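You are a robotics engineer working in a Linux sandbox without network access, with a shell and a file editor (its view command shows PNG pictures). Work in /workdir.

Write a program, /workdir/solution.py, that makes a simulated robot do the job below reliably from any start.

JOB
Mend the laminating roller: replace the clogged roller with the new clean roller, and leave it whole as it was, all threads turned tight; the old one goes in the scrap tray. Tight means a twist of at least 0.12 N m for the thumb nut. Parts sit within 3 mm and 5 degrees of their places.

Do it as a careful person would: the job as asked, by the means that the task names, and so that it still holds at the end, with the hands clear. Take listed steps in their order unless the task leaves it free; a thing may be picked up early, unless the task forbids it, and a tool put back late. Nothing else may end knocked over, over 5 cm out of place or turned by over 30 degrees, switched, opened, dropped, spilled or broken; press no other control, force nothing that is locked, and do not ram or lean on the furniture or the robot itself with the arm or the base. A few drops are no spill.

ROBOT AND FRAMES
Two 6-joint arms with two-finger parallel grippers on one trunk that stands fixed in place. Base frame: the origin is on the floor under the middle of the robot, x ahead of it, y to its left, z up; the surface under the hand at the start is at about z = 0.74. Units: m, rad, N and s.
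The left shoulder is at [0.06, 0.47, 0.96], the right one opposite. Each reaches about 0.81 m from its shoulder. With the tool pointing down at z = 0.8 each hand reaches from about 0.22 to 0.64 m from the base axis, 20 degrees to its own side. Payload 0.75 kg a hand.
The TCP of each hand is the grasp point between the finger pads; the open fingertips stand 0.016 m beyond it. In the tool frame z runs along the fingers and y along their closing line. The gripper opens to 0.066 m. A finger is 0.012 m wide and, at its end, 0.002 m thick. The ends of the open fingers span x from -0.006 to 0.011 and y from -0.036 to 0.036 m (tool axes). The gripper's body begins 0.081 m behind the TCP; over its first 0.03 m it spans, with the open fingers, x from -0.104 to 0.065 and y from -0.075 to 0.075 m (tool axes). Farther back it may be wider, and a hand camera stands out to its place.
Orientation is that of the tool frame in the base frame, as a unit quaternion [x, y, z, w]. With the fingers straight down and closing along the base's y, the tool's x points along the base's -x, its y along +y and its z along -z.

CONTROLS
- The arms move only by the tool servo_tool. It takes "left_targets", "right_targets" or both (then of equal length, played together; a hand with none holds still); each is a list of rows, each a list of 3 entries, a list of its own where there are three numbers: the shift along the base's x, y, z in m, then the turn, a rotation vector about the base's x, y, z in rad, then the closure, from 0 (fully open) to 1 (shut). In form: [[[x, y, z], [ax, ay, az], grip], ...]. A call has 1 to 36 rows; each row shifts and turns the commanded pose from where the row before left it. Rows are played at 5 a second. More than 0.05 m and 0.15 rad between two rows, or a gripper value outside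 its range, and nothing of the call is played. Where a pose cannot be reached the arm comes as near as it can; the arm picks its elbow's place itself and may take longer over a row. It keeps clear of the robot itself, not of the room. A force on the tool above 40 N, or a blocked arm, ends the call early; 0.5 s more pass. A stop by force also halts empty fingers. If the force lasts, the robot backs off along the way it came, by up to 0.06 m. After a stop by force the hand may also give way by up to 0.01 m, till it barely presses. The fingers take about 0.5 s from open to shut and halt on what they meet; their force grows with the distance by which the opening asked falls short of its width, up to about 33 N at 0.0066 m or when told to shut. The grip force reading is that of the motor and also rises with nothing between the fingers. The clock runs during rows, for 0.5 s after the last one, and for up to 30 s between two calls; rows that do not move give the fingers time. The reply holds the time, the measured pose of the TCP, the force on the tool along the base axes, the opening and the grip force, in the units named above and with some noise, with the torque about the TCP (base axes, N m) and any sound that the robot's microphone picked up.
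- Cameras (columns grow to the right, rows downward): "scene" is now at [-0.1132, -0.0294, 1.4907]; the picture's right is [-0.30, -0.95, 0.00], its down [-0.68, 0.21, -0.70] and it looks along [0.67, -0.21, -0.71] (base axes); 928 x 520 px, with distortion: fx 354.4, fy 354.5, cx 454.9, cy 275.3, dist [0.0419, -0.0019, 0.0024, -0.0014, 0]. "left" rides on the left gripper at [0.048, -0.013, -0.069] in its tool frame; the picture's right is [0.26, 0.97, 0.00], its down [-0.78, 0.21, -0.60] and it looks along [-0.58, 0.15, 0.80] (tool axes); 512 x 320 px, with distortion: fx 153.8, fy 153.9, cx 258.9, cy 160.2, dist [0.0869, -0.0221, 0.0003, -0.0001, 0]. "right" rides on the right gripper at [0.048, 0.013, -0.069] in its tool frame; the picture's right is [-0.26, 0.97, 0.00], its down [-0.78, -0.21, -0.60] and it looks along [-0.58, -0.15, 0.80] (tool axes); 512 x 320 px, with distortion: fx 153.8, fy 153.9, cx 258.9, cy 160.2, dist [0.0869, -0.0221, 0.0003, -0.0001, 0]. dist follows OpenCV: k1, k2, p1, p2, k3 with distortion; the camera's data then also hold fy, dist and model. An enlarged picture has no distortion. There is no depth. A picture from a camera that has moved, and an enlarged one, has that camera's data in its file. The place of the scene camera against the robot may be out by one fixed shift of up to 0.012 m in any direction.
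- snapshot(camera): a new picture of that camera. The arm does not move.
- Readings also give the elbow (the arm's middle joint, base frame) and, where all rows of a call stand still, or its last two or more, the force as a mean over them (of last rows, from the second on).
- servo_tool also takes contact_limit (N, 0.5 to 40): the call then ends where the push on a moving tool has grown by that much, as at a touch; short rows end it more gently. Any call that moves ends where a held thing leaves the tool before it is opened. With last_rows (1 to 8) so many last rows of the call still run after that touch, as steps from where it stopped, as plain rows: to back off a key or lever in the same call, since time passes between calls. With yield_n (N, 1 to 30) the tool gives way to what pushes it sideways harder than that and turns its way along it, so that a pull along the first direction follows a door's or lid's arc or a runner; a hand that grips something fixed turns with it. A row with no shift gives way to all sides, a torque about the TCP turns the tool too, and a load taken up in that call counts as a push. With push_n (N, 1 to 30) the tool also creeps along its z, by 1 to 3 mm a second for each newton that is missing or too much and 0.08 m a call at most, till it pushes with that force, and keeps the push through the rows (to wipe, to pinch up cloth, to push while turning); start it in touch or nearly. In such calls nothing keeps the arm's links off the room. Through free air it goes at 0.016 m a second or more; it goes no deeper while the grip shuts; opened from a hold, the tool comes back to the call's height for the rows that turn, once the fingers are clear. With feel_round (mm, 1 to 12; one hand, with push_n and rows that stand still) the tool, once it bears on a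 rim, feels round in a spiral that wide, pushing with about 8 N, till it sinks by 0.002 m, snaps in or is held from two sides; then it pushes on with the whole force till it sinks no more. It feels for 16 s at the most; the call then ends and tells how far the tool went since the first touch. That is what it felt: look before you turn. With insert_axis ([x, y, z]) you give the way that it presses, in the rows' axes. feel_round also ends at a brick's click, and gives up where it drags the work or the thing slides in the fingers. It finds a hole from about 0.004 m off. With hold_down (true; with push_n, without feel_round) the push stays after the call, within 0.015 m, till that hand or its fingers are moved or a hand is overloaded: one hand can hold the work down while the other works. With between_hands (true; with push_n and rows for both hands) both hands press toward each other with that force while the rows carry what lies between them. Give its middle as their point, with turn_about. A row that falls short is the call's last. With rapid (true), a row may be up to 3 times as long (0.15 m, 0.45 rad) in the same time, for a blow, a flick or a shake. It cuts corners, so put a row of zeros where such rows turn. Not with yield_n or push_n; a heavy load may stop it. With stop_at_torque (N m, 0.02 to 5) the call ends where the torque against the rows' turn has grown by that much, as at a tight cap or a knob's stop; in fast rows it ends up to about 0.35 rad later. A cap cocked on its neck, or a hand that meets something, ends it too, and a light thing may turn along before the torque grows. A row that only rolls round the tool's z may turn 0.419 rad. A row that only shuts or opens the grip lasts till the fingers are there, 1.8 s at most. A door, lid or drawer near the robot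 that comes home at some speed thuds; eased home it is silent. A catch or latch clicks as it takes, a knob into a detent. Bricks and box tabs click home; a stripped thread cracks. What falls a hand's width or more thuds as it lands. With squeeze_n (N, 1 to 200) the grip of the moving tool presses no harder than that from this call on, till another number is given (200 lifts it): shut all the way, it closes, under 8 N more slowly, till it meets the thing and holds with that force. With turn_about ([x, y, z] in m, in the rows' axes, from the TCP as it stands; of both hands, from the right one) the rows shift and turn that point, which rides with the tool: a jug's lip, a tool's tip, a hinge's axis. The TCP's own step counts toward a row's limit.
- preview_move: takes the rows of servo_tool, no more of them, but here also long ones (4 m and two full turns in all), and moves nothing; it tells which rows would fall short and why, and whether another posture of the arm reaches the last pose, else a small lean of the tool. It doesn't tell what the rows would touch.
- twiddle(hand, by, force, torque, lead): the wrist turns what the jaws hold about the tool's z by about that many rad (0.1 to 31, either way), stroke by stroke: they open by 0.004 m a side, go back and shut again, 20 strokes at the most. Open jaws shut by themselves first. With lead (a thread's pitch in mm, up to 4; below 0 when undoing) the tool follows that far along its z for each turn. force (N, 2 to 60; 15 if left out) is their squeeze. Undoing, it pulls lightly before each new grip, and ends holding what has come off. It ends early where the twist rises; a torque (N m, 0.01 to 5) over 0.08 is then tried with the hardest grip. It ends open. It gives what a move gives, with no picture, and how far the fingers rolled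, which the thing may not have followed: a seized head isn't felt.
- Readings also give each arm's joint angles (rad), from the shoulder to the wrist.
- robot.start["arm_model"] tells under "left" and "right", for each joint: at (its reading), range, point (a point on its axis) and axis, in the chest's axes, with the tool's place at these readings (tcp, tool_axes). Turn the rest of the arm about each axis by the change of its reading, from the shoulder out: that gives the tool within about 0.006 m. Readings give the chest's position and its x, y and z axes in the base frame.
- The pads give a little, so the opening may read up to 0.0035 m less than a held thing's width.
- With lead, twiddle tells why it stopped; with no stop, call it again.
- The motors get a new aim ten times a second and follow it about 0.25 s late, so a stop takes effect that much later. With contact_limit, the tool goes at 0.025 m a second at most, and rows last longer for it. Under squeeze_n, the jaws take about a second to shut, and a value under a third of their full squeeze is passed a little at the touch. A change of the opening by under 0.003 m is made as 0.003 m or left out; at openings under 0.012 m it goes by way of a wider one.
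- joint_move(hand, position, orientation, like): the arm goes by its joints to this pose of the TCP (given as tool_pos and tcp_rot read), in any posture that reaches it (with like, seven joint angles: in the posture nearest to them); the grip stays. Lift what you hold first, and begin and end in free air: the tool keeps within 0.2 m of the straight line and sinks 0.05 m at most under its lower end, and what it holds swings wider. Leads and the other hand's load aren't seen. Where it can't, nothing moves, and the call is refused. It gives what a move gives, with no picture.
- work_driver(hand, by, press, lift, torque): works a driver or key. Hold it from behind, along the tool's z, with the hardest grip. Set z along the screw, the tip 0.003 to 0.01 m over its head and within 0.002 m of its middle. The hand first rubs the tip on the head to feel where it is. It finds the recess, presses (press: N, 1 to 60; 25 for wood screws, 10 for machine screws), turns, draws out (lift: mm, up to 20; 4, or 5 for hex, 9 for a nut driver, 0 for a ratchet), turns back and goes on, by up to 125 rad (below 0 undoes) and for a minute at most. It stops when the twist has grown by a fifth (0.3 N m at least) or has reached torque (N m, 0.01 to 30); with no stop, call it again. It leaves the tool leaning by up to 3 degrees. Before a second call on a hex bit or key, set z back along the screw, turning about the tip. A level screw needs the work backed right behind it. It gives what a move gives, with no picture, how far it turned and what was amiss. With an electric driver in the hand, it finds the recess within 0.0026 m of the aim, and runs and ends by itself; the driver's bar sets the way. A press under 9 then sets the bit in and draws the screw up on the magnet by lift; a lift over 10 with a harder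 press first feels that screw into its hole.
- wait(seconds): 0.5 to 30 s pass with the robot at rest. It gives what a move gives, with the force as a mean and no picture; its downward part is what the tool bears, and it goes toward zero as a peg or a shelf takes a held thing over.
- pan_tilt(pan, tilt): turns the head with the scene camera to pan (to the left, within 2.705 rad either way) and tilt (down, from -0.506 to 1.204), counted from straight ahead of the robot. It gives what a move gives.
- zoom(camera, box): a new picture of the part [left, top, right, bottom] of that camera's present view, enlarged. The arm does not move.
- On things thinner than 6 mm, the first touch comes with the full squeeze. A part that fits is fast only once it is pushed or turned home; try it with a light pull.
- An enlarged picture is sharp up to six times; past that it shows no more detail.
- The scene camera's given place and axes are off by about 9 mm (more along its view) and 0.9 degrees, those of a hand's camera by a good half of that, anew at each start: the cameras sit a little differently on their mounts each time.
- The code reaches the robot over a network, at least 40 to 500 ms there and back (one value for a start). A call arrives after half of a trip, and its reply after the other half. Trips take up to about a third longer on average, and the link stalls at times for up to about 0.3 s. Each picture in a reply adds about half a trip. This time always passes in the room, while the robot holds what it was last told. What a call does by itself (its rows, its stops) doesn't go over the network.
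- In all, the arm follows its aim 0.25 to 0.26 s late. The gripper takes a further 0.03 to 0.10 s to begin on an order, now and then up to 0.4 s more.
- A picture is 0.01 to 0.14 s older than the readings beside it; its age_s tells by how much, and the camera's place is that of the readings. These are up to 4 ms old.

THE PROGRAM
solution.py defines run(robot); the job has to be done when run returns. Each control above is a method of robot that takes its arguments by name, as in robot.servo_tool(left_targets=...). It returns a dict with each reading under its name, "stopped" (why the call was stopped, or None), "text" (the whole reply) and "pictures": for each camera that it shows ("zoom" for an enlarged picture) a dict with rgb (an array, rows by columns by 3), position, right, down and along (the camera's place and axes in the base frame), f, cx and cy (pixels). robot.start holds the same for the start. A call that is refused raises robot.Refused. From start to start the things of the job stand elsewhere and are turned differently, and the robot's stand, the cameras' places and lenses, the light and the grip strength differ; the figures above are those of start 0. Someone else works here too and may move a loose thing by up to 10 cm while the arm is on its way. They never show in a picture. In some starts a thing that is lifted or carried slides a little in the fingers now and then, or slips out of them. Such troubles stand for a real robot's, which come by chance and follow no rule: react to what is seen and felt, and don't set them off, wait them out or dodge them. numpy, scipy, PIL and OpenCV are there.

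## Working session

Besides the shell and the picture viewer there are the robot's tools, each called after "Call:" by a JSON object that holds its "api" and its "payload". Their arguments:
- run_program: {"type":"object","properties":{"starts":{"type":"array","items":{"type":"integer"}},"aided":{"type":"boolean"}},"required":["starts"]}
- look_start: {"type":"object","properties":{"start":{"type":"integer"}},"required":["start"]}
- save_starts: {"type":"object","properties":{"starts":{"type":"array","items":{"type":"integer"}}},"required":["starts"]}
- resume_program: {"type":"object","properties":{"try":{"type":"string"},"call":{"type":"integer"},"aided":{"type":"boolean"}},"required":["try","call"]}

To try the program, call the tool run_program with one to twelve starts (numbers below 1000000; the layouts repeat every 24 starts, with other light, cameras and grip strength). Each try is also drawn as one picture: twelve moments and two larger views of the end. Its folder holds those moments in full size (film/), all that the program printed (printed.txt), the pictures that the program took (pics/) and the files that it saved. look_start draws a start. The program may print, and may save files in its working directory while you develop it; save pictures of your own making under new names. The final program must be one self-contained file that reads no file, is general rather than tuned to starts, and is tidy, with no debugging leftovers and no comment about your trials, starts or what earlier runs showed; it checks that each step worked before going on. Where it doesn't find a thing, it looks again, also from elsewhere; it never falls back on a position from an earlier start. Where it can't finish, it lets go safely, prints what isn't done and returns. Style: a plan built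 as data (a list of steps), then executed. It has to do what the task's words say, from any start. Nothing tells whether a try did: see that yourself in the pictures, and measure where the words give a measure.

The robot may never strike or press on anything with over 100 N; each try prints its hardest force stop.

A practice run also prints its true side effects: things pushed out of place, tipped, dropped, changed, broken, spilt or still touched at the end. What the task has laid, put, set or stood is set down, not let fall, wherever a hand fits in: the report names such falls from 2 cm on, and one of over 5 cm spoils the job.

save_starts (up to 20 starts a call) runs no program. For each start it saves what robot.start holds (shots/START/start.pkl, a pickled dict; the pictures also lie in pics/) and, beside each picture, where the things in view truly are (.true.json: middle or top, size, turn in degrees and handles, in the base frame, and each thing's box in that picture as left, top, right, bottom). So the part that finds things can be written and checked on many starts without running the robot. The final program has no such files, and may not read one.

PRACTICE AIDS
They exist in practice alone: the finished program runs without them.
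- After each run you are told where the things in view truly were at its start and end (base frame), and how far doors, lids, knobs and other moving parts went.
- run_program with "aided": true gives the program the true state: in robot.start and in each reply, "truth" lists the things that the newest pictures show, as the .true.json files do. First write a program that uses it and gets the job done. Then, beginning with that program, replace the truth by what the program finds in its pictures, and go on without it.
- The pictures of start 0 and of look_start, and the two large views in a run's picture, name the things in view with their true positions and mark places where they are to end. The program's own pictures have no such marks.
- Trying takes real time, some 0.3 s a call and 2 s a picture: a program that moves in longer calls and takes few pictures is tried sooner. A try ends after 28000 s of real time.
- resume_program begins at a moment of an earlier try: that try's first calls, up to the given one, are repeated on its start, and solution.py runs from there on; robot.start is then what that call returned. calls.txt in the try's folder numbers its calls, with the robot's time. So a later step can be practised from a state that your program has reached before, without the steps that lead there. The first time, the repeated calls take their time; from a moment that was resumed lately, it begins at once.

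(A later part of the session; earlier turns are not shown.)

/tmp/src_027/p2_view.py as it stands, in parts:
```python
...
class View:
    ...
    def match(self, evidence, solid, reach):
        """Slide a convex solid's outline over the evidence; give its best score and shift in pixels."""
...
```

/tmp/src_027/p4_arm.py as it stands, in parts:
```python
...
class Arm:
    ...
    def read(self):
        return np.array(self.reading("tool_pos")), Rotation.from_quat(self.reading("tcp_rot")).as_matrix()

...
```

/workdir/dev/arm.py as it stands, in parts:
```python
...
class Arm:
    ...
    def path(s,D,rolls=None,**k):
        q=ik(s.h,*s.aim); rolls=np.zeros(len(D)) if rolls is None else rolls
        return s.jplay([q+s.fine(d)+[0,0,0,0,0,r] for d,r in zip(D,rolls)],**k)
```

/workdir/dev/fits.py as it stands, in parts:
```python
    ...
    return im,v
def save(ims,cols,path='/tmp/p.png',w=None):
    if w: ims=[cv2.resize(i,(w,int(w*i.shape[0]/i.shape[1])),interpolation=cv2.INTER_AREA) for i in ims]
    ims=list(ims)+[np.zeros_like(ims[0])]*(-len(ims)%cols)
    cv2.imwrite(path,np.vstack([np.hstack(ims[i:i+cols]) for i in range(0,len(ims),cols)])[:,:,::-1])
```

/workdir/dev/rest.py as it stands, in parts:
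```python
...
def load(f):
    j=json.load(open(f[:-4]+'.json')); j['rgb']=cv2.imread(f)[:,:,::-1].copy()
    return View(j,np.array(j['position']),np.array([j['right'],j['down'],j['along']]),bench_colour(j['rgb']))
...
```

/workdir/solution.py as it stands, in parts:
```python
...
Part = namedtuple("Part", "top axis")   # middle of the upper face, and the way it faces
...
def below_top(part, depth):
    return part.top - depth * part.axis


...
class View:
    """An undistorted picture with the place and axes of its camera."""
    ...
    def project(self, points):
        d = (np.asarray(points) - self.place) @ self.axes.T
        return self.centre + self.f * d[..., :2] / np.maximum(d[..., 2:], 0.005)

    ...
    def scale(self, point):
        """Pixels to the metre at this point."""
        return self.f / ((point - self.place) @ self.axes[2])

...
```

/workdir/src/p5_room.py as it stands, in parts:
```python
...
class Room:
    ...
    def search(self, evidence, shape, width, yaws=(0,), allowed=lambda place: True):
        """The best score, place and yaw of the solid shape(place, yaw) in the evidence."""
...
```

```bash
cd /workdir && cat > dev/inhand.py <<'E'
import sys,glob,re
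import numpy as np
vec=lambda s: np.array([float(x) for x in s.split()])
for f in sorted(glob.glob(f'runs/{sys.argv[1]}/log.txt')):
    L=open(f).read().split('\n'); out=[]; t=0
    for i,l in enumerate(L):
        m=re.match(r'(\d+) (\d+) [lr] (\S+)',l)
        if m: t=int(m[2])
        if l.startswith('  < grip') and 'REPLAN' not in l: out.append('\n   G:'+l.split()[3][:3]+l.split('tilt')[1].split()[0]+'@%d'%t)
        if 'slipped' in l and l.startswith('##'): out.append('SLIP@%d'%t)
        if l.startswith('#### step 2'): out.append('\n   off')
        m=re.match(r"  fit \d+ \('(\w+)',\) off \[.*?\] top \[(.*?)\] axis \[(.*?)\]",l)
        if m and not L[i-1].startswith('> sight') and m[1] in sys.argv[2:]:
            p=vec(m[2]); a=vec(m[3])
            out.append('%d(%.1f,%.1f|%.0f)'%(t,p[0],p[2],a[0]))
    print(f.split('/')[1],' '.join(out))
E
python dev/inhand.py '036_*' brass | grep -v "G:cl[eo][-0-9.]*@[0-9]* *$"
```

```text
036_start100 
   off 189(1.8,1.2|0) 208(1.4,1.9|0) 
   G:thu0.00@441 443(3.9,5.3|-0) 456(2.9,6.6|-0) 485(2.9,6.7|0) 515(2.9,6.6|0) 542(3.0,6.7|0) 573(3.0,6.8|1) 600(3.2,6.4|1) 631(3.2,6.4|-0) 656(3.1,6.5|-1) 685(3.2,6.6|-0) 717(3.3,6.4|-1) 745(3.2,6.7|2) 774(3.2,6.9|3) 802(3.3,6.7|3) 832(3.4,6.7|3)
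036_start101 
   off 155(0.6,5.5|2) 168(0.3,5.6|0) 177(0.2,5.6|1) 186(-1.2,9.3|-4) 195(-1.1,9.0|-4) 
   G:thu0.00@399 401(2.4,5.8|-2) SLIP@403 
   G:thu2.36@488 
   G:thu-1.57@556 
   G:thu-0.72@632 634(4.6,7.6|39) 648(4.7,7.9|40) 
   G:thu0.00@690 SLIP@692 
   G:thu0.00@729 731(1.8,5.9|-1) 744(1.5,6.3|-1) 765(1.5,6.4|-0) 790(1.6,10.8|-1) 814(1.7,10.6|-1) 838(1.7,12.7|-1) SLIP@863 
   G:thu-2.59@925 
   G:thu2.36@987 SLIP@990
036_start102 
   off 181(-0.9,3.0|-1) 195(-0.2,2.2|-2) 205(-0.8,5.3|-2) 216(-0.8,5.3|-2) 226(-0.8,5.2|-2) 
   G:cle0.45@338 SLIP@344 
036_start103 
   off 157(0.2,5.1|-0) 170(0.8,4.1|-2) 
   G:thu0.00@352 354(2.0,3.9|-1) 370(1.6,4.2|-1)
036_start104 
   off 157(1.4,2.8|0) 170(1.6,2.4|-0) 
036_start105 
   off 168(-1.3,4.8|1) 181(-1.4,5.2|-1) 
   G:thu0.00@514 SLIP@516 
   G:thu-1.20@586 588(6.5,10.7|54) 603(6.5,10.8|53) 616(7.0,10.1|54) 
   G:thu0.88@681 SLIP@686 
   G:thu2.59@759 
   G:thu2.59@842 
   G:thu2.59@892 
   G:thu2.59@963 
   G:thu2.36@1033 SLIP@1035 
   G:thu2.59@1092 
   G:thu2.36@1150
036_start106 
   off 148(0.7,5.1|1) 161(-0.6,7.7|-1) 165(-0.6,7.6|-1) 174(-0.5,7.5|-2) 184(-0.5,7.5|-2) 
   G:thu0.00@347 SLIP@349
036_start107 
   off 157(1.0,4.6|1) 169(0.4,5.1|0) 178(0.5,4.7|0) 
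   G:thu0.00@362 364(2.3,5.0|0) 377(0.8,6.7|-1)
036_start96 
   off 173(0.8,5.1|0) 186(1.3,4.2|-1) 197(1.3,4.2|-1) 
   G:thu0.00@429 432(2.7,4.3|-2) 445(2.3,5.0|-0)
036_start97 
   off 164(-1.2,4.4|-1) 178(-0.9,3.8|-1) 187(-0.8,3.6|-1) 197(-1.0,4.0|-1) 206(-1.2,4.2|-0) 
   G:thu0.00@429 432(1.4,5.1|-0) 444(1.2,5.3|-1)
036_start98 
   off 180(1.1,4.2|0) 197(2.3,3.0|2) 
   G:thu0.00@460 463(1.5,6.9|-0) 477(1.6,6.7|0)
036_start99 
   off 178(-1.5,6.0|-0) 194(-1.4,5.9|-1) 204(-1.4,6.1|-2) 214(-1.5,6.2|-1) 224(-1.5,6.2|-1) 
   G:thu0.00@420 422(1.5,5.1|2) 436(1.6,10.4|1) SLIP@458 
   G:thu0.72@560 
   G:thu2.36@644 
   G:thu-1.57@714 716(4.3,14.4|57) 728(4.6,14.3|57) 741(4.8,14.0|57) 
   G:thu-1.57@804 806(4.0,13.3|57) 817(4.1,16.3|57) 829(4.0,16.5|57) 840(4.0,16.5|57) 851(4.0,16.5|57) 
   G:thu-1.57@893 895(5.3,12.8|57) 906(5.5,13.9|57) 918(5.5,14.0|57) 
   G:thu-1.57@959 961(4.2,13.8|57) 965(4.1,13.9|57) 977(4.1,15.6|57) 990(4.3,15.5|57) 
   G:thu-1.57@1031 SLIP@1033 
   G:thu-1.57@1101 1103(4.7,13.9|57) 1113(4.6,14.2|57) 1124(4.6,14.2|57) 1135(4.6,14.0|57) 
   G:thu-1.57@1178 1180(3.9,14.2|57) 1191(3.8,14.5|57) 1203(4.0,14.2|57) 1213(3.9,14.4|57) 
   G:thu-1.57@1254 1256(3.8,12.8|57) 1267(3.7,13.0|57) 1280(3.9,12.8|57) 1290(3.9,12.9|57) 1302(4.0,14.6|57) 
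   G:thu-1.20@1345 1347(4.6,9.1|53) 1360(5.0,11.1|52) 
   G:thu0.88@1420 
   G:thu0.00@1504 1506(2.7,3.9|1) 1521(3.2,3.2|0)
```

```bash
cd /workdir && python dev/inhand.py '036_*' steel resin | grep -v "G:thu\|off *$" | cut -c1-260; python dev/inhand.py '02[78]_*' steel resin | grep -v "G:thu\|off *$" | cut -c1-200
```

```text
036_start100 
   G:clo0.45@267 267(-11.2,-23.8|-26) 276(-10.2,-24.2|-24) 290(-8.6,-24.8|-22) 
   G:cle0.45@339 341(-13.6,-23.6|-25) 350(-12.9,-24.3|-25) 368(-13.0,-24.2|-25) 382(-13.0,-24.2|-25) 
036_start101 
   G:clo0.60@249 249(-13.6,-22.5|-32) 257(-13.3,-22.8|-32) 270(-12.2,-23.5|-31) 
   G:cle0.60@314 316(-17.5,-25.0|-33) 324(-16.7,-22.9|-33) 335(-16.8,-22.8|-34) 
036_start102 
   G:clo0.45@266 266(-13.6,-23.9|-26) 275(-13.4,-24.0|-26) 290(-12.9,-24.1|-25) 
   G:cle0.45@338 341(0.6,-8.2|-22) SLIP@344 
   G:cle1.40@418 420(-13.9,9.7|-57) 438(-13.8,9.7|-57) 
   G:cle0.45@480 482(-9.9,-26.6|-24) 496(-10.2,-26.4|-25) 514(-10.1,-26.5|-25) 523(-8.9,-27.4|-24) 525(-9.2,-27.2|-24) 540(-5.7,-25.3|-23) 549(-4.6,-26.4|-22) 552(-4.5,-26.5|-22) 570(-4.6,-26.4|-22) 579(-4.9,-28.7|-22) 590(-5.3,-28.3|-22) 600(-3.3,-25.6|-21) 6
036_start103 
   G:clo0.45@209 209(-12.3,-23.4|-26) 216(-11.2,-23.9|-24) 229(-10.8,-23.9|-24) 
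   G:cle0.45@279 281(-10.8,-25.7|-25) 289(-11.2,-25.5|-26) 298(-11.0,-25.5|-26) 
036_start104 
   G:clo0.45@210 210(-12.2,-26.3|-25) 217(-12.9,-25.7|-26) 231(-12.8,-25.6|-26) 
   G:cle0.60@266 268(-7.3,-4.1|-33) 276(-6.3,-5.2|-33) 
   G:cle0.45@312 314(-7.5,-27.2|-23) 325(-4.7,-23.5|-22) 338(-4.7,-23.6|-22) 346(-4.0,-23.8|-20) 348(-4.2,-23.7|-20) 357(-4.0,-23.9|-20) 365(-3.3,-24.2|-19) 367(-3.5,-24.1|-19) 377(-3.4,-24.1|-19)
036_start105 
   G:clo0.45@240 240(-11.1,-24.5|-27) 249(-9.3,-26.1|-24) 260(-8.0,-24.2|-22) 
   G:cle1.05@314 316(-13.0,-1.6|-49) 335(-13.1,-1.2|-49) 
   G:cle0.45@382 384(-12.2,-25.4|-27) 393(-8.9,-27.3|-24) 408(-8.6,-27.6|-24) 424(-8.4,-27.9|-24) 432(-8.7,-27.6|-24) 434(-8.7,-27.7|-24) 448(-10.9,-23.6|-25) 
036_start106 
   G:clo0.45@220 220(-11.2,-23.4|-26) 227(-9.8,-24.1|-24) 240(-6.7,-22.2|-22) 
   G:cle0.45@283 285(-9.7,-24.4|-25) 292(-10.0,-24.9|-25) 301(-11.7,-23.1|-26) 
036_start107 
   G:clo0.60@222 222(-16.9,-21.0|-34) 230(-16.4,-21.3|-33) 244(-17.4,-19.8|-34) 
   G:cle0.60@291 293(-15.6,-21.8|-33) 302(-15.0,-22.7|-32) 315(-15.1,-22.7|-32) 
036_start96 
   G:clo0.45@242 242(-13.6,-23.7|-26) 250(-12.9,-24.1|-25) 267(-12.3,-24.2|-25) 
   G:cle0.45@317 319(-10.0,-24.3|-25) 328(-7.9,-26.5|-24) 344(-5.8,-26.8|-23) 358(-5.8,-26.7|-23) 374(-5.7,-26.9|-23) 
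036_start97 
   G:clo0.60@262 262(-12.1,-22.6|-32) 270(-11.2,-23.2|-31) 288(-10.5,-23.3|-30) 
   G:cle0.60@344 346(-17.0,-22.1|-32) 353(-17.1,-21.5|-33) 366(-16.0,-22.6|-32) 
036_start98 
   G:clo0.45@254 254(-11.9,-25.3|-25) 264(-11.5,-25.4|-25) 275(-11.2,-25.5|-25) 
   G:cle0.45@369 372(-11.6,-23.9|-27) 379(-11.7,-23.8|-27) 394(-11.9,-23.7|-27) 
036_start99 
   G:clo0.45@267 267(-13.0,-25.1|-26) 276(-12.1,-25.5|-24) 294(-11.5,-25.6|-24) 
   G:cle0.45@344 346(-11.2,-24.3|-26) 354(-11.3,-24.3|-26) 367(-11.9,-24.1|-27) 
027_start50 
   G:clo0.45@274 274(-13.3,-25.4|-26) 283(-13.0,-25.6|-26) 296(-12.8,-25.6|-26) 
   G:cle0.45@342 345(-10.9,-25.4|-26) 352(-10.9,-25.5|-26) 375(-10.6,-25.5|-26) 
027_start52 
   G:clo0.45@246 246(-12.6,-23.5|-25) 253(-12.3,-23.6|-25) 266(-11.6,-23.9|-24) 
   G:cle0.45@307 309(-11.9,-23.2|-25) 317(-11.8,-23.3|-25) 330(-11.9,-23.2|-25) 
027_start54 
   G:clo0.45@244 244(-13.9,-25.0|-26) 251(-13.8,-25.0|-26) 266(-13.5,-25.0|-26) 
   G:cle0.45@306 308(-11.3,-23.9|-26) 316(-11.5,-23.8|-26) 328(-12.3,-23.3|-28) 
027_start55 
   G:clo0.45@298 298(-12.7,-24.1|-26) 306(-12.6,-24.1|-26) 319(-12.3,-24.1|-26) 
   G:cle0.45@370 372(-10.7,-25.0|-25) 380(-11.0,-24.8|-25) 394(-11.5,-24.5|-26) 
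027_start57 
   G:clo0.45@271 271(-11.8,-25.3|-25) 279(-11.1,-25.5|-25) 292(-10.9,-25.6|-25) 
   G:cle1.05@344 346(-14.3,-2.7|-50) 359(-14.1,-2.7|-50) 
   G:cle0.45@408 410(-14.3,-23.2|-26) 418(-13.6,-23.8|-26) 442(-14.3,-23.5|-27) 
027_start58 
   G:clo0.45@247 247(-11.4,-23.2|-27) 256(-10.7,-23.6|-26) 271(-9.8,-24.0|-25) 
   G:cle0.45@319 321(-9.3,-25.9|-24) 329(-9.4,-26.6|-24) 342(-10.8,-25.1|-26) 
027_start64 
   G:clo0.60@261 261(-15.6,-20.8|-34) 269(-14.2,-22.2|-32) 284(-14.1,-21.9|-32) 
   G:cle0.60@326 328(-14.8,-22.8|-32) 336(-15.2,-22.1|-32) 388(-16.9,-20.8|-34) 396(-16.5,-21.3|-35) 398(-17.3,-20.7|-35) 420(-15.2,-22.4|-33) 
027_start67 
   off SLIP@183 
   G:clo0.45@222 222(-12.1,-24.5|-26) 231(-11.2,-24.9|-24) 245(-10.3,-25.1|-23) 
   G:cle0.45@291 294(-13.3,-24.5|-24) 306(-13.5,-24.5|-25) 344(-14.8,-23.9|-27) 
027_start68 
   G:clo0.45@261 261(-12.8,-25.7|-25) 270(-13.1,-25.4|-25) 282(-12.7,-25.6|-25) 
   G:cle0.45@333 335(-11.4,-24.1|-26) 346(-10.9,-24.4|-26) 381(-10.9,-24.4|-26) 
027_start70 
   G:clo0.75@227 227(-20.8,-20.5|-40) 234(-20.6,-20.6|-39) 246(-20.8,-20.1|-40) 
   G:cle0.75@286 288(-19.0,-19.4|-41) 299(-19.2,-17.4|-41) 314(-19.3,-17.2|-41) 
028_start75 
   G:clo0.45@232 232(-10.7,-24.2|-26) 239(-9.6,-24.7|-24) 252(-8.9,-24.9|-23) 
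   G:cle0.45@296 298(-10.3,-25.2|-26) 306(-10.4,-25.3|-26) 316(-11.7,-24.4|-27) 
028_start77 
   G:clo0.60@277 277(-14.2,-22.2|-33) 287(-14.0,-22.3|-33) 304(-14.0,-22.0|-33) 
   G:cle0.60@352 355(-16.1,-23.3|-31) 363(-15.6,-23.2|-32) 386(-15.9,-22.9|-32) 
028_start81 
   G:clo0.45@258 258(-11.7,-24.2|-25) 267(-11.4,-24.4|-25) 280(-11.0,-24.5|-24) 
   G:cle1.05@335 338(-13.1,0.4|-50) 358(-13.4,1.4|-50) 
   G:cle0.45@408 411(-12.5,-25.8|-26) 419(-16.0,-26.0|-29) 460(-16.0,-27.0|-29) 517(-18.8,-24.4|-33) 
028_start83 
   G:clo0.60@261 261(-16.1,-21.8|-33) 269(-14.0,-23.8|-30) 284(-14.0,-23.4|-30) 
   G:cle0.60@329 331(-20.6,-25.0|-35) 339(-20.3,-24.7|-36) 360(-19.9,-25.1|-36) 
028_start84 
   G:clo0.45@256 256(-11.0,-24.0|-26) 266(-11.0,-23.9|-26) 284(-10.5,-24.3|-26) 
   G:cle0.45@343 345(-11.8,-23.5|-25) 355(-12.2,-23.2|-25) 420(-13.5,-22.7|-27) 
028_start85 
   G:clo0.45@296 296(-13.3,-25.0|-25) 304(-13.2,-25.0|-25) 319(-13.1,-24.9|-25) 
   G:cle0.45@363 366(-11.3,-25.2|-26) 374(-11.0,-25.5|-26) 383(-11.6,-25.0|-26) 
028_start86 
   G:clo0.45@215 215(-12.2,-24.5|-26) 223(-11.7,-24.6|-25) 240(-10.9,-25.1|-24) 
   G:cle0.45@287 289(-11.7,-23.5|-25) 296(-12.1,-23.2|-26) 309(-12.3,-23.2|-26) 
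028_start89 
028_start93 
   G:clo0.45@238 238(-12.0,-23.6|-26) 245(-11.9,-23.7|-26) 257(-11.4,-24.0|-25) 
   G:cle0.45@320 322(-11.3,-25.1|-27) 328(-11.6,-25.0|-27) 352(-13.6,-24.2|-29) 
028_start95 
   G:clo0.45@250 250(-12.0,-25.4|-25) 258(-11.8,-25.5|-25) 271(-11.3,-25.3|-25) 
   G:cle0.45@322 324(-10.7,-25.5|-24) 334(-11.1,-28.6|-25) 378(-7.6,-31.5|-21) 
```

```bash
cd /workdir && for s in 102 104 105; do echo "== $s"; grep -m1 -B14 -A3 "TROUBLE.*sticks" runs/036_start$s/log.txt | cut -c1-170 ; done; echo; grep -B12 -A3 -m1 "TROUBLE.*slipped" runs/036_start102/log.txt | cut -c1-170
```

```text
== 102
> feel_down
272 506 r feel_down/nudge [475.3 -79.9 907.7] F [0.5, -0.2, -0.8] Mz 0.07 w 0.0234  
273 507 r feel_down/nudge [475.8 -79.5 907.6] F [2.7, 3.1, 0.0] Mz 0.04 w 0.0234  
274 508 r feel_down/nudge [475.  -79.8 905.1] F [3.8, 3.2, 0.2] Mz 0.02 w 0.0234  
275 510 r feel_down/nudge [474.9 -80.4 903.7] F [4.2, 2.9, 0.3] Mz -0.02 w 0.0234  
276 511 r feel_down/nudge [475.  -80.9 899.7] F [4.5, 5.4, -0.2] Mz -0.02 w 0.0234  
277 512 r feel_down/nudge [475.  -80.9 899.2] F [3.5, 3.4, -0.6] Mz 0.02 w 0.0234  
278 513 r feel_down/nudge [474.8 -80.7 897.7] F [2.8, 3.2, -0.8] Mz -0.03 w 0.0234  
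279 514 r feel_down/nudge [475.  -80.  897.1] F [3.6, 2.1, 0.0] Mz -0.01 w 0.0234  
  < feel_down aim [474.6 -80.6 902.4] touch [ 0.4 -0.3 -2.7] end [ 0.4  0.6 -5.3]
  fit 45 ('steel',) off [ 0.1  0.  -0.1] top [-10.1   0.1 -26.5] axis [-24.7   0.  -51.7] foot [22.2 -0.  41.2] agree 0.77
##   fed clean roller hops 1 foot-tip [ 1.3  1.3 -5.3]
283 517 r put_clean_roller_on/move [475.8 -80.5 884.7] F [-5.2, -4.5, -0.6] Mz 0.02 w 0.0234  
284 520 r put_clean_roller_on/move [476.4 -79.7 883.2] F [-10.9, -11.2, 15.9] Mz -0.03 w 0.0231  
## TROUBLE in put_clean_roller_on call 284 : the clean roller sticks on the axle
285 523 r recover/move [477.4 -78.9 930.9] F [4.1, 2.2, -1.2] Mz 0.02 w 0.0231  
  fit 46 ('steel',) off [ 1.2  0.2 -0.9] top [ -8.9   0.3 -27.4] axis [-23.8   0.2 -52.1] foot [22.2  0.1 40.8] agree 0.87
287 525 r travel/move [473.7 -80.7 922.9] F [-1.1, 0.2, -1.6] Mz 0.0 w 0.0231  
== 104
209 331 r feel_down/nudge [ 523.8 -123.6  910.7] F [4.0, 2.6, 0.1] Mz 0.07 w 0.0231  
210 332 r feel_down/nudge [ 523.7 -123.7  909.6] F [4.9, 2.2, 0.0] Mz 0.04 w 0.0231  
211 333 r feel_down/nudge [ 522.3 -124.4  906.1] F [4.9, 1.8, -0.1] Mz -0.01 w 0.0231  
212 334 r feel_down/nudge [ 522.7 -124.   906.3] F [3.4, 2.5, 0.1] Mz 0.03 w 0.0231  
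213 335 r feel_down/nudge [ 524.2 -123.9  904.7] F [5.1, 2.4, 2.4] Mz -0.02 w 0.0231  
214 336 r feel_down/nudge [ 524.4 -124.   904.5] F [4.9, 1.4, 2.4] Mz 0.01 w 0.0231  
215 336 r feel_down/nudge [ 523.7 -125.   901.3] F [5.2, 2.1, 0.1] Mz -0.01 w 0.0231  
216 337 r feel_down/nudge [ 523.6 -124.9  900.7] F [4.3, 1.1, 0.2] Mz 0.0 w 0.0231  
217 338 r feel_down/nudge [ 523.5 -125.   899.4] F [4.4, 1.9, 0.4] Mz -0.02 w 0.0231  
  < feel_down aim [ 522.7 -124.   906.5] touch [ 1.7 -0.  -2. ] end [ 0.8 -1.  -7.1]
  fit 34 ('steel',) off [ 0.  0. -0.] top [ -4.7   0.5 -23.6] axis [-21.6   0.6 -53.1] foot [23.6 -0.3 45.9] agree 0.79
##   fed clean roller hops 1 foot-tip [ 1.2  0.2 -7.2]
221 341 r put_clean_roller_on/move [ 524.1 -124.7  885.7] F [-1.4, -1.3, -1.4] Mz -0.01 w 0.0231  
222 343 r put_clean_roller_on/move [ 524.3 -124.8  879.6] F [-9.1, -7.0, 8.6] Mz -0.05 w 0.0231  
## TROUBLE in put_clean_roller_on call 222 : the clean roller sticks on the axle
223 346 r recover/move [ 522.5 -125.9  925.3] F [2.9, 1.7, -1.9] Mz 0.04 w 0.0231  
  fit 35 ('steel',) off [ 0.6 -0.3 -0.2] top [ -4.    0.2 -23.8] axis [-20.5   0.4 -53.5] foot [22.7 -0.3 46.3] agree 0.90
225 348 r travel/move [ 522.5 -123.5  928.5] F [-2.0, -1.7, -2.2] Mz 0.0 w 0.0231  
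== 105
234 415 l feel_down/nudge [422.8 -36.3 916.3] F [-3.3, 3.4, -2.2] Mz 0.06 w 0.0232  
235 416 l feel_down/nudge [424.4 -36.3 912.3] F [2.4, -4.2, 0.2] Mz 0.02 w 0.0232  
236 417 l feel_down/nudge [424.6 -36.4 912.3] F [2.0, -2.4, -0.1] Mz 0.06 w 0.0232  
237 418 l feel_down/nudge [424.9 -36.9 911.6] F [3.2, -4.5, -0.6] Mz 0.04 w 0.0232  
238 419 l feel_down/nudge [423.8 -36.8 908.3] F [4.5, -6.7, -0.5] Mz -0.01 w 0.0232  
239 420 l feel_down/nudge [423.4 -36.8 906.8] F [4.5, -7.3, 0.1] Mz 0.05 w 0.0232  
240 422 l feel_down/nudge [423.4 -36.8 906.4] F [3.0, -5.0, 0.6] Mz 0.05 w 0.0232  
241 423 l feel_down/nudge [423.4 -36.9 905.1] F [3.0, -4.9, 0.0] Mz 0.01 w 0.0232  
242 424 l feel_down/nudge [423.5 -37.1 903. ] F [2.8, -5.3, 0.4] Mz 0.03 w 0.0232  
  < feel_down aim [423.7 -35.7 910.9] touch [ 0.1 -1.1 -2.6] end [-0.2 -1.4 -7.9]
  fit 35 ('steel',) off [ 0.3 -0.  -0.3] top [ -8.4   0.1 -27.9] axis [-23.6   0.4 -52.2] foot [22.5 -0.4 40.5] agree 0.80
##   fed clean roller hops 2 foot-tip [ 0.3 -1.  -7.8]
246 427 l put_clean_roller_on/move [424.2 -37.1 889.3] F [-5.6, 5.8, -1.5] Mz 0.04 w 0.0232  
247 429 l put_clean_roller_on/move [424.5 -37.2 884.5] F [-7.7, 9.0, 10.1] Mz 0.06 w 0.0232  
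## TROUBLE in put_clean_roller_on call 247 : the clean roller sticks on the axle
248 432 l recover/move [423.6 -37.3 928. ] F [-0.4, -0.5, -1.5] Mz 0.06 w 0.0232  
  fit 36 ('steel',) off [-0.3 -0.1  0.3] top [ -8.7   0.1 -27.6] axis [-23.8   0.3 -52.1] foot [22.4 -0.4 40.6] agree 0.88
250 434 l travel/move [425.7 -35.5 933. ] F [1.0, -2.5, -0.2] Mz 0.03 w 0.0232  

  < sight [398.  -75.8 813.3] lean [ 2.7 -0.4  0. ]
184 331 r grip/settle [398.7 -74.8 788.5] F [-1.3, -1.8, -0.5] Mz 0.05 w 0.0473  
185 332 r grip/settle [399.5 -74.1 788.2] F [-2.6, -3.5, 1.2] Mz 0.02 w 0.0473  
186 334 r grip/settle [399.6 -72.9 788.4] F [0.0, 0.9, -0.1] Mz -0.01 w 0.0473  
187 336 r grip/settle [399.4 -74.2 786.7] F [1.4, 1.6, 0.4] Mz 0.03 w 0.0473  
188 337 r grip/settle [398.3 -75.5 785.9] F [0.9, -0.7, -0.1] Mz 0.03 w 0.0473  
189 338 r grip/jaws [398.2 -74.8 786.1] F [0.8, 1.9, -0.3] Mz -0.01 w 0.0238  
  < grip right clean roller tilt 0.45 axis [ 0.   0.  57.3] ok score 1.50 q [ 49.4  34.1 100.2   0.4  19.8  -7.6] offset [-3.   0.6 -1.7]
190 341 r pick/move [396.1 -77.1 832.4] F [-0.5, -1.1, -1.7] Mz -0.03 w 0.0234  
  fit 30 ('steel',) off None top None axis None foot None agree 0.00
  fit 31 ('steel',) off [11.6  0.5 16.8] top [ 0.6  0.5 -8.2] axis [-21.7  -0.5 -53. ] foot [29.   1.2 61.2] agree 0.81
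193 344 r travel/move [396.8 -77.2 913.9] F [-0.9, 0.2, -1.9] Mz -0.01 w 0.0 stopped in row 5 (right hand): the held thing left the tool; the commanded pose is now the me
## TROUBLE in put_clean_roller_on call 193 : the clean roller slipped out of the fingers
194 346 r let_go/jaws [396.6 -76.8 914.2] F [-0.9, -0.1, -0.1] Mz 0.02 w 0.0479  
195 348 r let_go/move [390.4 -88.  996.9] F [0.7, -0.7, 0.2] Mz 0.03 w 0.0479  
196 354 r travel/move [ 331.7 -465.9 1122.6] F [0.7, 0.9, 0.0] Mz -0.01 w 0.0479  
```

```bash
cd /workdir && cat > dev/desc.py <<'E'
import sys,glob,re
import numpy as np
vec=lambda s: np.array([float(x) for x in s.replace(',',' ').split()])
for f in sorted(glob.glob(f'runs/{sys.argv[1]}/log.txt')):
    L=open(f).read().split('\n')
    for i,l in enumerate(L):
        if l.startswith('##   fed clean'):
            ax=re.search(r'axis \[(.*?)\]',L[i-1])[1]
            j=i-1
            while 'nudge' not in L[j]: j-=1
            p0=vec(re.search(r'\[(.*?)\]',L[j])[1]); out=[]
            for k in L[i+1:i+5]:
                m=re.match(r'\d+ \d+ ([lr]) put_clean\S+ \[(.*?)\] F \[(.*?)\]',k)
                if m: p=vec(m[2])-p0; F=vec(m[3]); out.append('(%.1f,%.1f,%.0f|%.0f)'%(*p,F[2])); h=m[1]
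            print(f.split('/')[1],h,'ax',vec(ax)[:2],l[l.index('foot'):],' '.join(out))
E
python dev/desc.py '03[56]_*'; python dev/desc.py '028_*'; grep -h "sight\b.*lean" runs/036_start10[245]/log.txt | awk '{print $(NF-3),$(NF-2),$(NF-1),$NF}' | uniq | head -70 | tr '\n' ' '
```

```text
035_start89 l ax [-27.9  -0. ] foot-tip [ 1.4 -0.6 -7.4] (-0.1,-0.8,-17|-0) (-0.1,-0.8,-34|-1) (-0.9,-0.2,-51|-3) (-0.7,-0.2,-70|-1)
036_start100 l ax [-24.9   0. ] foot-tip [ 0.7  0.2 -6. ] (0.4,-0.3,-17|-4) (0.8,-0.5,-36|-1) (0.6,-0.4,-54|-2) (0.7,-1.1,-72|-1)
036_start101 l ax [-33.5  -0.1] foot-tip [ 1.3 -1.  -7.3] (0.9,-1.1,-17|-0) (0.3,-1.7,-33|-2) (0.2,-1.7,-51|-1) (0.0,-1.8,-69|0)
036_start102 r ax [-24.7   0. ] foot-tip [ 1.3  1.3 -5.3] (0.8,-0.5,-12|-1) (1.4,0.3,-14|16)
036_start102 r ax [-23.1   0.1] foot-tip [ 0.4  0.5 -8.4] (1.6,0.2,-6|7) (2.7,1.2,-8|23)
036_start102 r ax [-21.5  -0.4] foot-tip [ 1.   0.1 -6.9] (1.0,0.0,-7|8) (2.1,2.7,-11|16)
036_start103 r ax [-26.1  -0.1] foot-tip [ 1.1  0.3 -6.6] (0.5,-0.1,-17|-2) (0.8,0.1,-36|0) (0.4,-0.5,-54|-1) (0.3,-0.9,-72|-2)
036_start104 r ax [-21.6   0.6] foot-tip [ 1.2  0.2 -7.2] (0.6,0.3,-14|-1) (0.8,0.2,-20|9)
036_start104 r ax [-20.4   0.6] foot-tip [ 1.6 -0.5 -6.4] (0.9,0.0,-14|-2) (1.2,-0.2,-21|10)
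036_start104 r ax [-19.4   0.7] foot-tip [ 1.8 -0.6 -6.5] (1.1,0.1,-15|-0) (0.6,-0.4,-29|4) (-0.1,-0.8,-52|2) (-0.8,-0.5,-71|1)
036_start105 l ax [-23.6   0.4] foot-tip [ 0.3 -1.  -7.8] (0.7,0.0,-14|-2) (1.0,-0.1,-18|10)
036_start105 l ax [-25.2   0.5] foot-tip [ 0.8 -2.  -9. ] (-0.9,0.1,-19|-1) (-0.5,0.5,-35|-1) (-0.6,0.9,-51|0) (-0.7,1.0,-68|0)
036_start106 r ax [-26.2  -0.2] foot-tip [ 1.   1.  -7.4] (0.8,-0.5,-17|-1) (0.8,-0.7,-34|-1) (0.7,-0.8,-52|-0) (0.3,-0.6,-70|-1)
036_start107 r ax [-32.2  -0.2] foot-tip [ 0.5  0.8 -7. ] (0.6,0.2,-20|-1) (1.0,0.3,-40|-1) (1.0,-0.3,-57|-2) (0.9,-0.4,-74|-2)
036_start96 r ax [-22.9   0.1] foot-tip [ 1.2 -0.7 -8.6] (0.9,0.7,-12|1) (0.4,-0.4,-34|2) (0.3,-0.1,-53|-0) (-0.2,-0.1,-70|-3)
036_start97 l ax [-31.9   0. ] foot-tip [ 0.  -0.8 -7.1] (0.3,-0.9,-18|-1) (0.8,-1.4,-36|0) (0.1,-1.1,-52|-1) (0.2,-1.0,-70|-1)
036_start98 r ax [-26.9   0.1] foot-tip [ 0.3 -0.1 -6.7] (-0.9,0.2,-21|-2) (-0.9,0.4,-38|-2) (-0.8,0.7,-55|-1) (-0.8,1.1,-72|-2)
036_start99 l ax [-26.9   0.5] foot-tip [ 0.5 -0.4 -8.8] (0.6,0.0,-18|-2) (0.7,0.0,-35|-1) (0.9,0.0,-51|-2) (0.6,0.1,-70|-2)
028_start75 l ax [-27.    0.3] foot-tip [ 2.1 -1.4 -6.9] (-0.6,0.1,-20|-1) (0.4,-0.6,-36|0) (0.0,-0.4,-54|-1) (0.5,-0.1,-72|-1)
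028_start77 l ax [-31.9  -0.1] foot-tip [ 1.4 -0.6 -8.1] (0.8,0.0,-16|-1) (0.6,-0.5,-30|0) (0.5,-0.5,-51|-1) (0.2,-0.6,-68|-2)
028_start81 l ax [-33.3   2.8] foot-tip [-2.7  2.4 -9.5] (-0.5,2.2,-7|5) (0.8,1.6,-26|3) (1.1,1.9,-46|1) (1.5,2.3,-64|1)
028_start83 l ax [-36.1   0.1] foot-tip [ 0.  -0.7 -7.2] (0.5,-0.9,-19|-1) (1.1,-1.3,-37|-0) (1.2,-1.1,-55|-1) (0.6,-1.3,-71|-1)
028_start84 l ax [-27.3  -0.1] foot-tip [-0.7  0.1 -6.8] (1.2,0.7,-18|-1) (1.6,0.5,-35|-0) (1.8,0.7,-53|-1) (1.6,0.7,-71|-1)
028_start85 l ax [-25.6   0.3] foot-tip [ 0.5 -1.1 -8.2] (0.2,-0.6,-18|-3) (0.8,-1.2,-34|-1) (0.6,-1.1,-51|-2) (1.0,-1.1,-68|-1)
028_start86 l ax [-25.8  -0.1] foot-tip [ 0.6 -0.7 -8.8] (0.2,-0.6,-18|-1) (0.9,-1.1,-35|-2) (0.7,-1.2,-52|-1) (0.5,-1.2,-69|-2)
028_start93 l ax [-29.1  -0.4] foot-tip [ 1.1 -0.5 -7.3] (1.0,1.1,-15|-1) (1.1,1.4,-32|-0) (1.3,1.2,-50|-0) (1.5,1.4,-68|1)
028_start95 l ax [-20.9   0.1] foot-tip [ 0.1 -0.4 -4.8] (-0.6,-2.3,-20|-2) (0.3,-2.5,-35|0) (0.3,-2.3,-54|1) (0.6,-2.2,-73|0)
lean [0. 0. 0.] 1.1 -1.2 0. ] [ 1. -2. 0.] 1.4 -1.4 0. ] [2.1 0.1 0. ] 2.1 -0.1 0. ] [2.2 0.3 0. ] 3.1 -0.3 0. ] 3.1 -0.2 0. ] 2.7 -0.4 0. ] 2.4 -3.6 0. ] 4.2 -4.6 0. ] 5.5 -5.1 0. ] lean [0. 0. 0.] [3.7 0.2 0. ] 3.4 -0.9 0. ] 1.7 -0.6 0. ] 1.5 -0.6 0. ] 1.4 -0.4 0. ] [2.6 3.4 0. ] [2.6 4.2 0. ] [2. 2.6 0. ] [2.8 2.7 0. ] [2.8 3. 0. ] [3.6 4. 0. ] 1. -0.6 0. ] lean [0. 0. 0.] [3.8 1.2 0. ] [3.5 0.3 0. ] [3.6 0.3 0. ] [2.3 2.4 0. ] [2.2 2.3 0. ] [2.3 1.8 0. ] [2.5 0.4 0. ] [1. 0.7 0. ] 0.1 -0.2 0. ] [0.8 1.7 0. ] [2.5 0.4 0. ] [3.6 0.3 0. ] [2.5 0.4 0. ] [3.6 0.3 0. ] [2.5 0.4 0. ] [3.6 0.3 0. ] 
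```

```bash
cd /workdir && cat > dev/story.py <<'E'
import sys,re
L=open(f'runs/{sys.argv[1]}/log.txt').read().split('\n')
start=int(sys.argv[2]) if len(sys.argv)>2 else 0; stop=int(sys.argv[3]) if len(sys.argv)>3 else 1e9
c=0
for i,l in enumerate(L):
    m=re.match(r'(\d+) \d+ [lr] ',l)
    if m: c=int(m[1])
    if not start<=c<=stop: continue
    l=re.sub(r'\s+',' ',l)
    if l.startswith(' rest'): print(c,l.replace('array','')[:90])
    elif l.startswith(' < grip'): print(c,l[:l.index(' q [')], re.search(r'\[(.*?)\]',L[i-1])[0] if 'ok' in l else '')
    elif l.startswith(' < lower'): print(c,l,re.search(r'\[(.*?)\]',L[i-1])[0])
    elif l.startswith('## '): print(l[:100])
E
python dev/story.py 036_start106 215; grep look runs/036_start106/log.txt | tail -6 | cut -c1-150; python dev/story.py 036_start105 295;  python dev/story.py 036_start99 240 450
```

```text
217  < grip right thumb nut tilt 0.00 axis [ 0. 0. 57.3] ok score 1.44 [ 332.7 -106.1  758.7]
## TROUBLE in screw_nut_on call 218 : the thumb nut slipped out of the fingers
229  rest 37 ['0.72', '0.74', '0.98', '0.72'] (([ 1.1, 1.1, -3.1]), 'tilt 90')
229  < grip right thumb nut tilt 0.00 axis [ 0. 0. 57.3] REPLAN score 1.06 
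## TROUBLE in screw_nut_on call 231 : no hand can get at the thumb nut
## TROUBLE in screw_nut_on call 238 : no hand can get at the thumb nut
## TROUBLE in screw_nut_on call 239 : no hand can get at the thumb nut
## TROUBLE in screw_nut_on call 240 : no hand can get at the thumb nut
## NOT DONE screw the thumb nut on and tighten it
  look 11 axle [428.7 -81.1] tray [355.6  37.6] stand [519.8  38.6] {'thumb': [336.0, -106.0, 747.0], 'clogg': [362.0, 38.0, 778.0]}
  look 12 axle [428.7 -81.1] tray [355.6  37.6] stand [519.8  38.6] {'clogg': [362.0, 38.0, 778.0], 'thumb': [354.0, -122.0, 747.0]}
  look 13 axle [428.7 -81.1] tray [353.8  38.3] stand [519.8  39.5] {'clogg': [362.0, 38.0, 778.0], 'thumb?': [354.0, -122.0, 752.0]}
  look 14 axle [428.7 -81.1] tray [360.2  36.9] stand [519.8  38.6] {'clogg': [362.0, 38.0, 778.0], 'thumb': [354.0, -122.0, 752.0]}
  look 15 axle [428.7 -81.1] tray [355.6  37.6] stand [519.8  38.6] {'clogg': [362.0, 38.0, 778.0], 'thumb': [354.0, -122.0, 752.0]}
  look 16 axle [428.7 -81.1] tray [355.6  37.6] stand [519.8  38.6] {'clogg': [362.0, 38.0, 778.0], 'thumb': [354.0, -122.0, 752.0]}
298  < grip right thumb nut tilt 0.00 axis [ 0. 0. 57.3] ok score 1.44 [332.6 -66.1 757.9]
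## TROUBLE in screw_nut_on call 299 : the thumb nut slipped out of the fingers
310  rest 43 ['0.72', '0.72', '1.00', '0.72'] (([ 1.3, 4.5, -3.1]), 'tilt 90')
310  < grip right thumb nut tilt 0.00 axis [ 0. 0. 57.3] REPLAN score 1.44 
319  rest 44 ['0.90', '0.80', '1.17', '0.82'] (([-0.3, -6.5, -1.9]), 'tilt 90')
328  < grip left thumb nut tilt -1.20 axis [-52. 24. 0.] ok score 1.51 [299.  -66.4 766.6]
348  < lower above -0.8 [266.8 -54.7 768.1]
358  rest 50 ['0.72', '0.83', '0.99', '0.73'] (([-3.8, 1.2, -4.5]), 'tilt 90')
376  < grip right thumb nut tilt 0.88 axis [ 0. 57.3 0. ] ok score -0.69 [266.6 -38.9 763.9]
## TROUBLE in screw_nut_on call 378 : the thumb nut slipped out of the fingers
389  rest 53 ['1.26', '1.05', '0.93', '1.28'] (([-0.8, 0.2, 3.6]), 'tilt 180')
389  < grip right thumb nut tilt 0.00 axis [ 0. 0. 57.3] REPLAN score 1.44 
398  rest 54 ['1.29', '1.05', '0.79', '1.30'] (([-4.6, -8.7, -1.8]), 'tilt 180')
408  < grip left thumb nut tilt 2.59 axis [ 0. 0. -57.3] ok score 0.26 [283.5 -11.6 758.6]
422  < lower above 1.3 [357.  -61.2 760.2]
433  rest 57 ['1.28', '1.13', '0.87', '1.20'] (([ 1.1, -7.6, -6.3]), 'tilt 180')
442  < grip right thumb nut tilt 2.59 axis [ -0. -0. -57.3] ok score 0.54 [368.4 -38.6 763.4]
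456  < lower above -2.8 [310.6 -62.1 759.7]
461  rest 60 ['1.25', '1.13', '0.91', '1.24'] (([-3.9, -0.2, 0.9]), 'tilt 180')
468  < grip right thumb nut tilt 2.59 axis [ -0. -0. -57.3] ok score 0.76 [310.7 -61.9 759.7]
489  < lower above 0.4 [309.5 -63.1 759.5]
494  rest 63 ['1.24', '1.13', '0.85', '1.22'] (([-0.6, 0.7, -0.1]), 'tilt 180')
502  < grip right thumb nut tilt 2.59 axis [ -0. -0. -57.3] ok score 0.74 [308.9 -63.6 759.3]
519  < lower above 0.1 [291.  -62.1 759.1]
526  rest 66 ['1.15', '1.04', '0.94', '1.18'] (([-3.7, -2. , -6. ]), 'tilt 180')
536  < grip right thumb nut tilt 2.36 axis [ -0. -0. -57.3] ok score 0.16 [284.8 -54.5 757.6]
## TROUBLE in screw_nut_on call 537 : the thumb nut slipped out of the fingers
548  rest 69 ['1.24', '1.02', '0.90', '1.26'] (([-1.2, -0.3, 8.6]), 'tilt 180')
548  < grip right thumb nut tilt 0.00 axis [ 0. 0. 57.3] REPLAN score 1.44 
554  rest 70 ['1.25', '1.11', '0.85', '1.24'] (([-3.6, -3.1, 1. ]), 'tilt 180')
563  < grip right thumb nut tilt 2.59 axis [ 0. 0. -57.3] ok score 0.77 [272.6 -48.  756.6]
577  < lower above -2.0 [312.7 -82.5 755.9]
584  rest 73 ['1.12', '1.08', '0.90', '1.16'] (([-3.3, -2.5, -5.9]), 'tilt 180')
592  < grip right thumb nut tilt 2.36 axis [ -0. -0. -57.3] ok score 0.15 [306.1 -75.2 757. ]
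606  < lower above -2.2 [365.  -46.6 766.1]
613  rest 76 ['0.76', '1.12', '0.98', '0.86'] (([-10.2, -12.2, 5.1]), 'tilt 45')
613  < grip right thumb nut tilt 1.57 axis [57.3 0. 0. ] REPLAN score -0.15 
617  rest 77 ['0.88', '0.97', '1.04', '0.83'] (([ -9.6, -10.5, 4.8]), 'tilt 90')
617  < grip right thumb nut tilt 0.88 axis [40.4 2.4 40.5] REPLAN score 0.46 
621  rest 78 ['0.75', '1.07', '1.00', '0.82'] (([-10.8, -12.9, 5.4]), 'tilt 45')
621  < grip right thumb nut tilt 1.57 axis [57.3 -1.6 0. ] REPLAN score -0.22 
627  rest 79 ['1.08', '0.86', '1.08', '0.99'] (([10.4, 6.2, 6.9]), 'tilt 180')
627  < grip right thumb nut tilt 1.20 axis [40.5 -0.3 40.5] REPLAN score 0.79 
633  rest 80 ['0.83', '0.95', '0.96', '0.78'] (([ -6.9, -4.8, -12.2]), 'tilt 90')
633  < grip right thumb nut tilt 2.36 axis [ -0. 0. -57.3] REPLAN score -0.16 
## TROUBLE in screw_nut_on call 634 : there is no good grip on the thumb nut
## TROUBLE in screw_nut_on call 641 : no hand can get at the thumb nut
## NOT DONE screw the thumb nut on and tighten it
## TROUBLE in screw_nut_on call 246 : the thumb nut slipped out of the fingers
256  rest 39 ['1.15', '0.86', '1.01', '1.08'] (([ 7.3, 1.3, -1.3]), 'tilt 180')
256  < grip left thumb nut tilt 0.72 axis [ 0. 0. 57.3] REPLAN score -0.08 
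260  rest 40 ['1.22', '0.89', '0.94', '1.10'] (([ 4.3, 2.4, -5.7]), 'tilt 0')
260  < grip left thumb nut tilt -2.34 axis [ 0. -0. -57.3] REPLAN score -0.41 
264  rest 41 ['1.17', '0.91', '1.01', '1.07'] (([ 7.1, 0.1, -1.1]), 'tilt 180')
264  < grip left thumb nut tilt 0.72 axis [-0. 0. 57.3] REPLAN score -0.08 
270  rest 42 ['1.20', '0.93', '0.98', '1.09'] (([ 3.6, 1.5, -6.2]), 'tilt 0')
270  < grip left thumb nut tilt -2.34 axis [ 0. -0. -57.3] REPLAN score -0.41 
274  rest 43 ['1.19', '0.83', '1.00', '1.05'] (([ 7.2, 0.1, -1.5]), 'tilt 0')
292  < grip left thumb nut tilt 0.72 axis [-0. -0. 57.3] ok score -0.08 [600.6  35.9 758.4]
304  < lower above 3.2 [333.3 212.1 758. ]
311  rest 46 ['1.19', '1.02', '0.89', '1.26'] (([ 1.8, -1.3, -0.8]), 'tilt 180')
311  < grip left thumb nut tilt 0.00 axis [ 0. 0. 57.3] REPLAN score 1.44 
317  rest 47 ['1.12', '1.01', '0.82', '1.23'] (([ 4.1, 0. , -4.3]), 'tilt 180')
326  < grip left thumb nut tilt 2.36 axis [ -0. -0. -57.3] ok score 0.11 [336.9 216.5 753.4]
340  < lower above -0.8 [275.9 229.8 761.6]
348  rest 50 ['0.73', '0.89', '1.10', '0.72'] (([ 5.4, -1.7, 0.9]), 'tilt 90')
355  < grip left thumb nut tilt -1.57 axis [-57.3 0. 0. ] ok score 1.79 [268.6 239.4 764.1]
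377  < lower above -6.1 [311.6 211.2 763.8]
## TROUBLE in screw_nut_on call 379 : there is no good grip on the thumb nut
389  rest 56 ['0.72', '0.92', '1.06', '0.75'] (([-0.2, 0.9, 3.9]), 'tilt 90')
396  < grip left thumb nut tilt -1.57 axis [ 0. 57.3 0. ] ok score 1.94 [311.2 211.7 763.5]
427  < lower above -5.3 [292.1 215.2 766.5]
432  rest 64 ['0.72', '0.96', '1.06', '0.76'] (([-10.6, -6.1, -0.2]), 'tilt 90')
441  < grip left thumb nut tilt -1.57 axis [28.7 49.6 0. ] ok score 1.82 [291.  213.  762.8]
```

```bash
cd /workdir && cat > dev/restpics.py <<'E'
import sys,pickle; sys.path.insert(0,'/workdir')
import numpy as np, cv2
from solution import *
tiles=[]
for a in sys.argv[1:]:
    run,ns=a.split(':')
    for n in ns.split(','):
        d=pickle.load(open(f'runs/{run}/fit{int(n):03d}.pkl','rb'))
        v=View(d['pics'][0],d['place'],d['axes'],d['bench'])
        c=below_top(Part(*d['r']),.006) if d['r'] else d['middle']
        p=v.project(c); s=v.scale(c)*.022
        M=np.array([[100/s,0,100-p[0]*100/s],[0,100/s,100-p[1]*100/s]])
        t=cv2.warpAffine(v.rgb,M,(200,200),flags=cv2.INTER_CUBIC)
        cv2.putText(t,f'{run[-3:]}:{n} {2*s:.0f}px',(2,12),0,.45,(255,255,255)); tiles.append(t)
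while len(tiles)%6: tiles.append(0*tiles[0])
cv2.imwrite('/tmp/p.png',np.vstack([np.hstack(tiles[i:i+6]) for i in range(0,len(tiles),6)])[...,::-1])
E
python dev/restpics.py 036_start99:39,40,43,46,50,56 036_start105:43,53,57,76,78,79 036_start106:37; for s in 96 97 98 99 100 101 103 105 106 107; do grep -h "  rest" runs/036_start$s/log.txt | head -1 | cut -c1-45 | tr '\n' ' '; done; python - <<'E'
import pickle
d=pickle.load(open('/workdir/shots/0/start.pkl','rb'))
print([j['range'] for j in d['arm_model']['left']['joints']] if 'joints' in d['arm_model']['left'] else d['arm_model']['left'])
E
```

```text
  rest 34 ['1.21', '1.04', '0.77', '0.90'] (a   rest 34 ['1.19', '1.05', '0.81', '0.90'] (a   rest 32 ['1.17', '1.01', '0.77', '0.92'] (a   rest 34 ['1.15', '1.02', '0.73', '0.91'] (a   rest 32 ['1.13', '1.03', '0.76', '0.89'] (a   rest 34 ['1.18', '1.10', '0.74', '0.89'] (a   rest 31 ['1.16', '0.99', '0.77', '0.88'] (a   rest 40 ['1.22', '1.05', '0.86', '0.97'] (a   rest 34 ['1.20', '1.23', '0.78', '0.92'] (a   rest 32 ['1.20', '1.05', '0.74', '0.91'] (a {'at': [1.07844, 0.46565, 0.0, 0.88698, 0.0007, 1.81287, 1.07477], 'range': [[-3.05433, 3.05433], [-1.81514, 1.22173], [0.0, 0.0], [0.03491, 3.10669], [-3.05433, 3.05433], [-1.8326, 2.19911], [-3.05433, 3.05433]], 'point': [[0.06, 0.47, -0.0481], [0.06, 0.47, 0.0], [0.06, 0.47, 0.0], [0.1488, 0.3044, 0.2413], [0.2411, 0.1323, 0.2846], [0.2873, 0.0463, 0.3062], [0.286, 0.0485, 0.2015]], 'axis': [[0.0, 0.0, -1.0], [0.8812, 0.4727, 0.0], [0.0, 0.0, 0.0], [0.8812, 0.4727, 0.0], [-0.4615, 0.8604, -0.2164], [0.8813, 0.4726, -0.0006], [0.0119, -0.0209, 0.9997]], 'slides': [False, False, False, False, False, False, False], 'tcp': [0.285, 0.0505, 0.1066], 'tool_axes': [[-0.9999, 0.0029, 0.0112], [0.0032, 0.9998, 0.0208], [-0.0111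, 0.0209, -0.9997]]}
```

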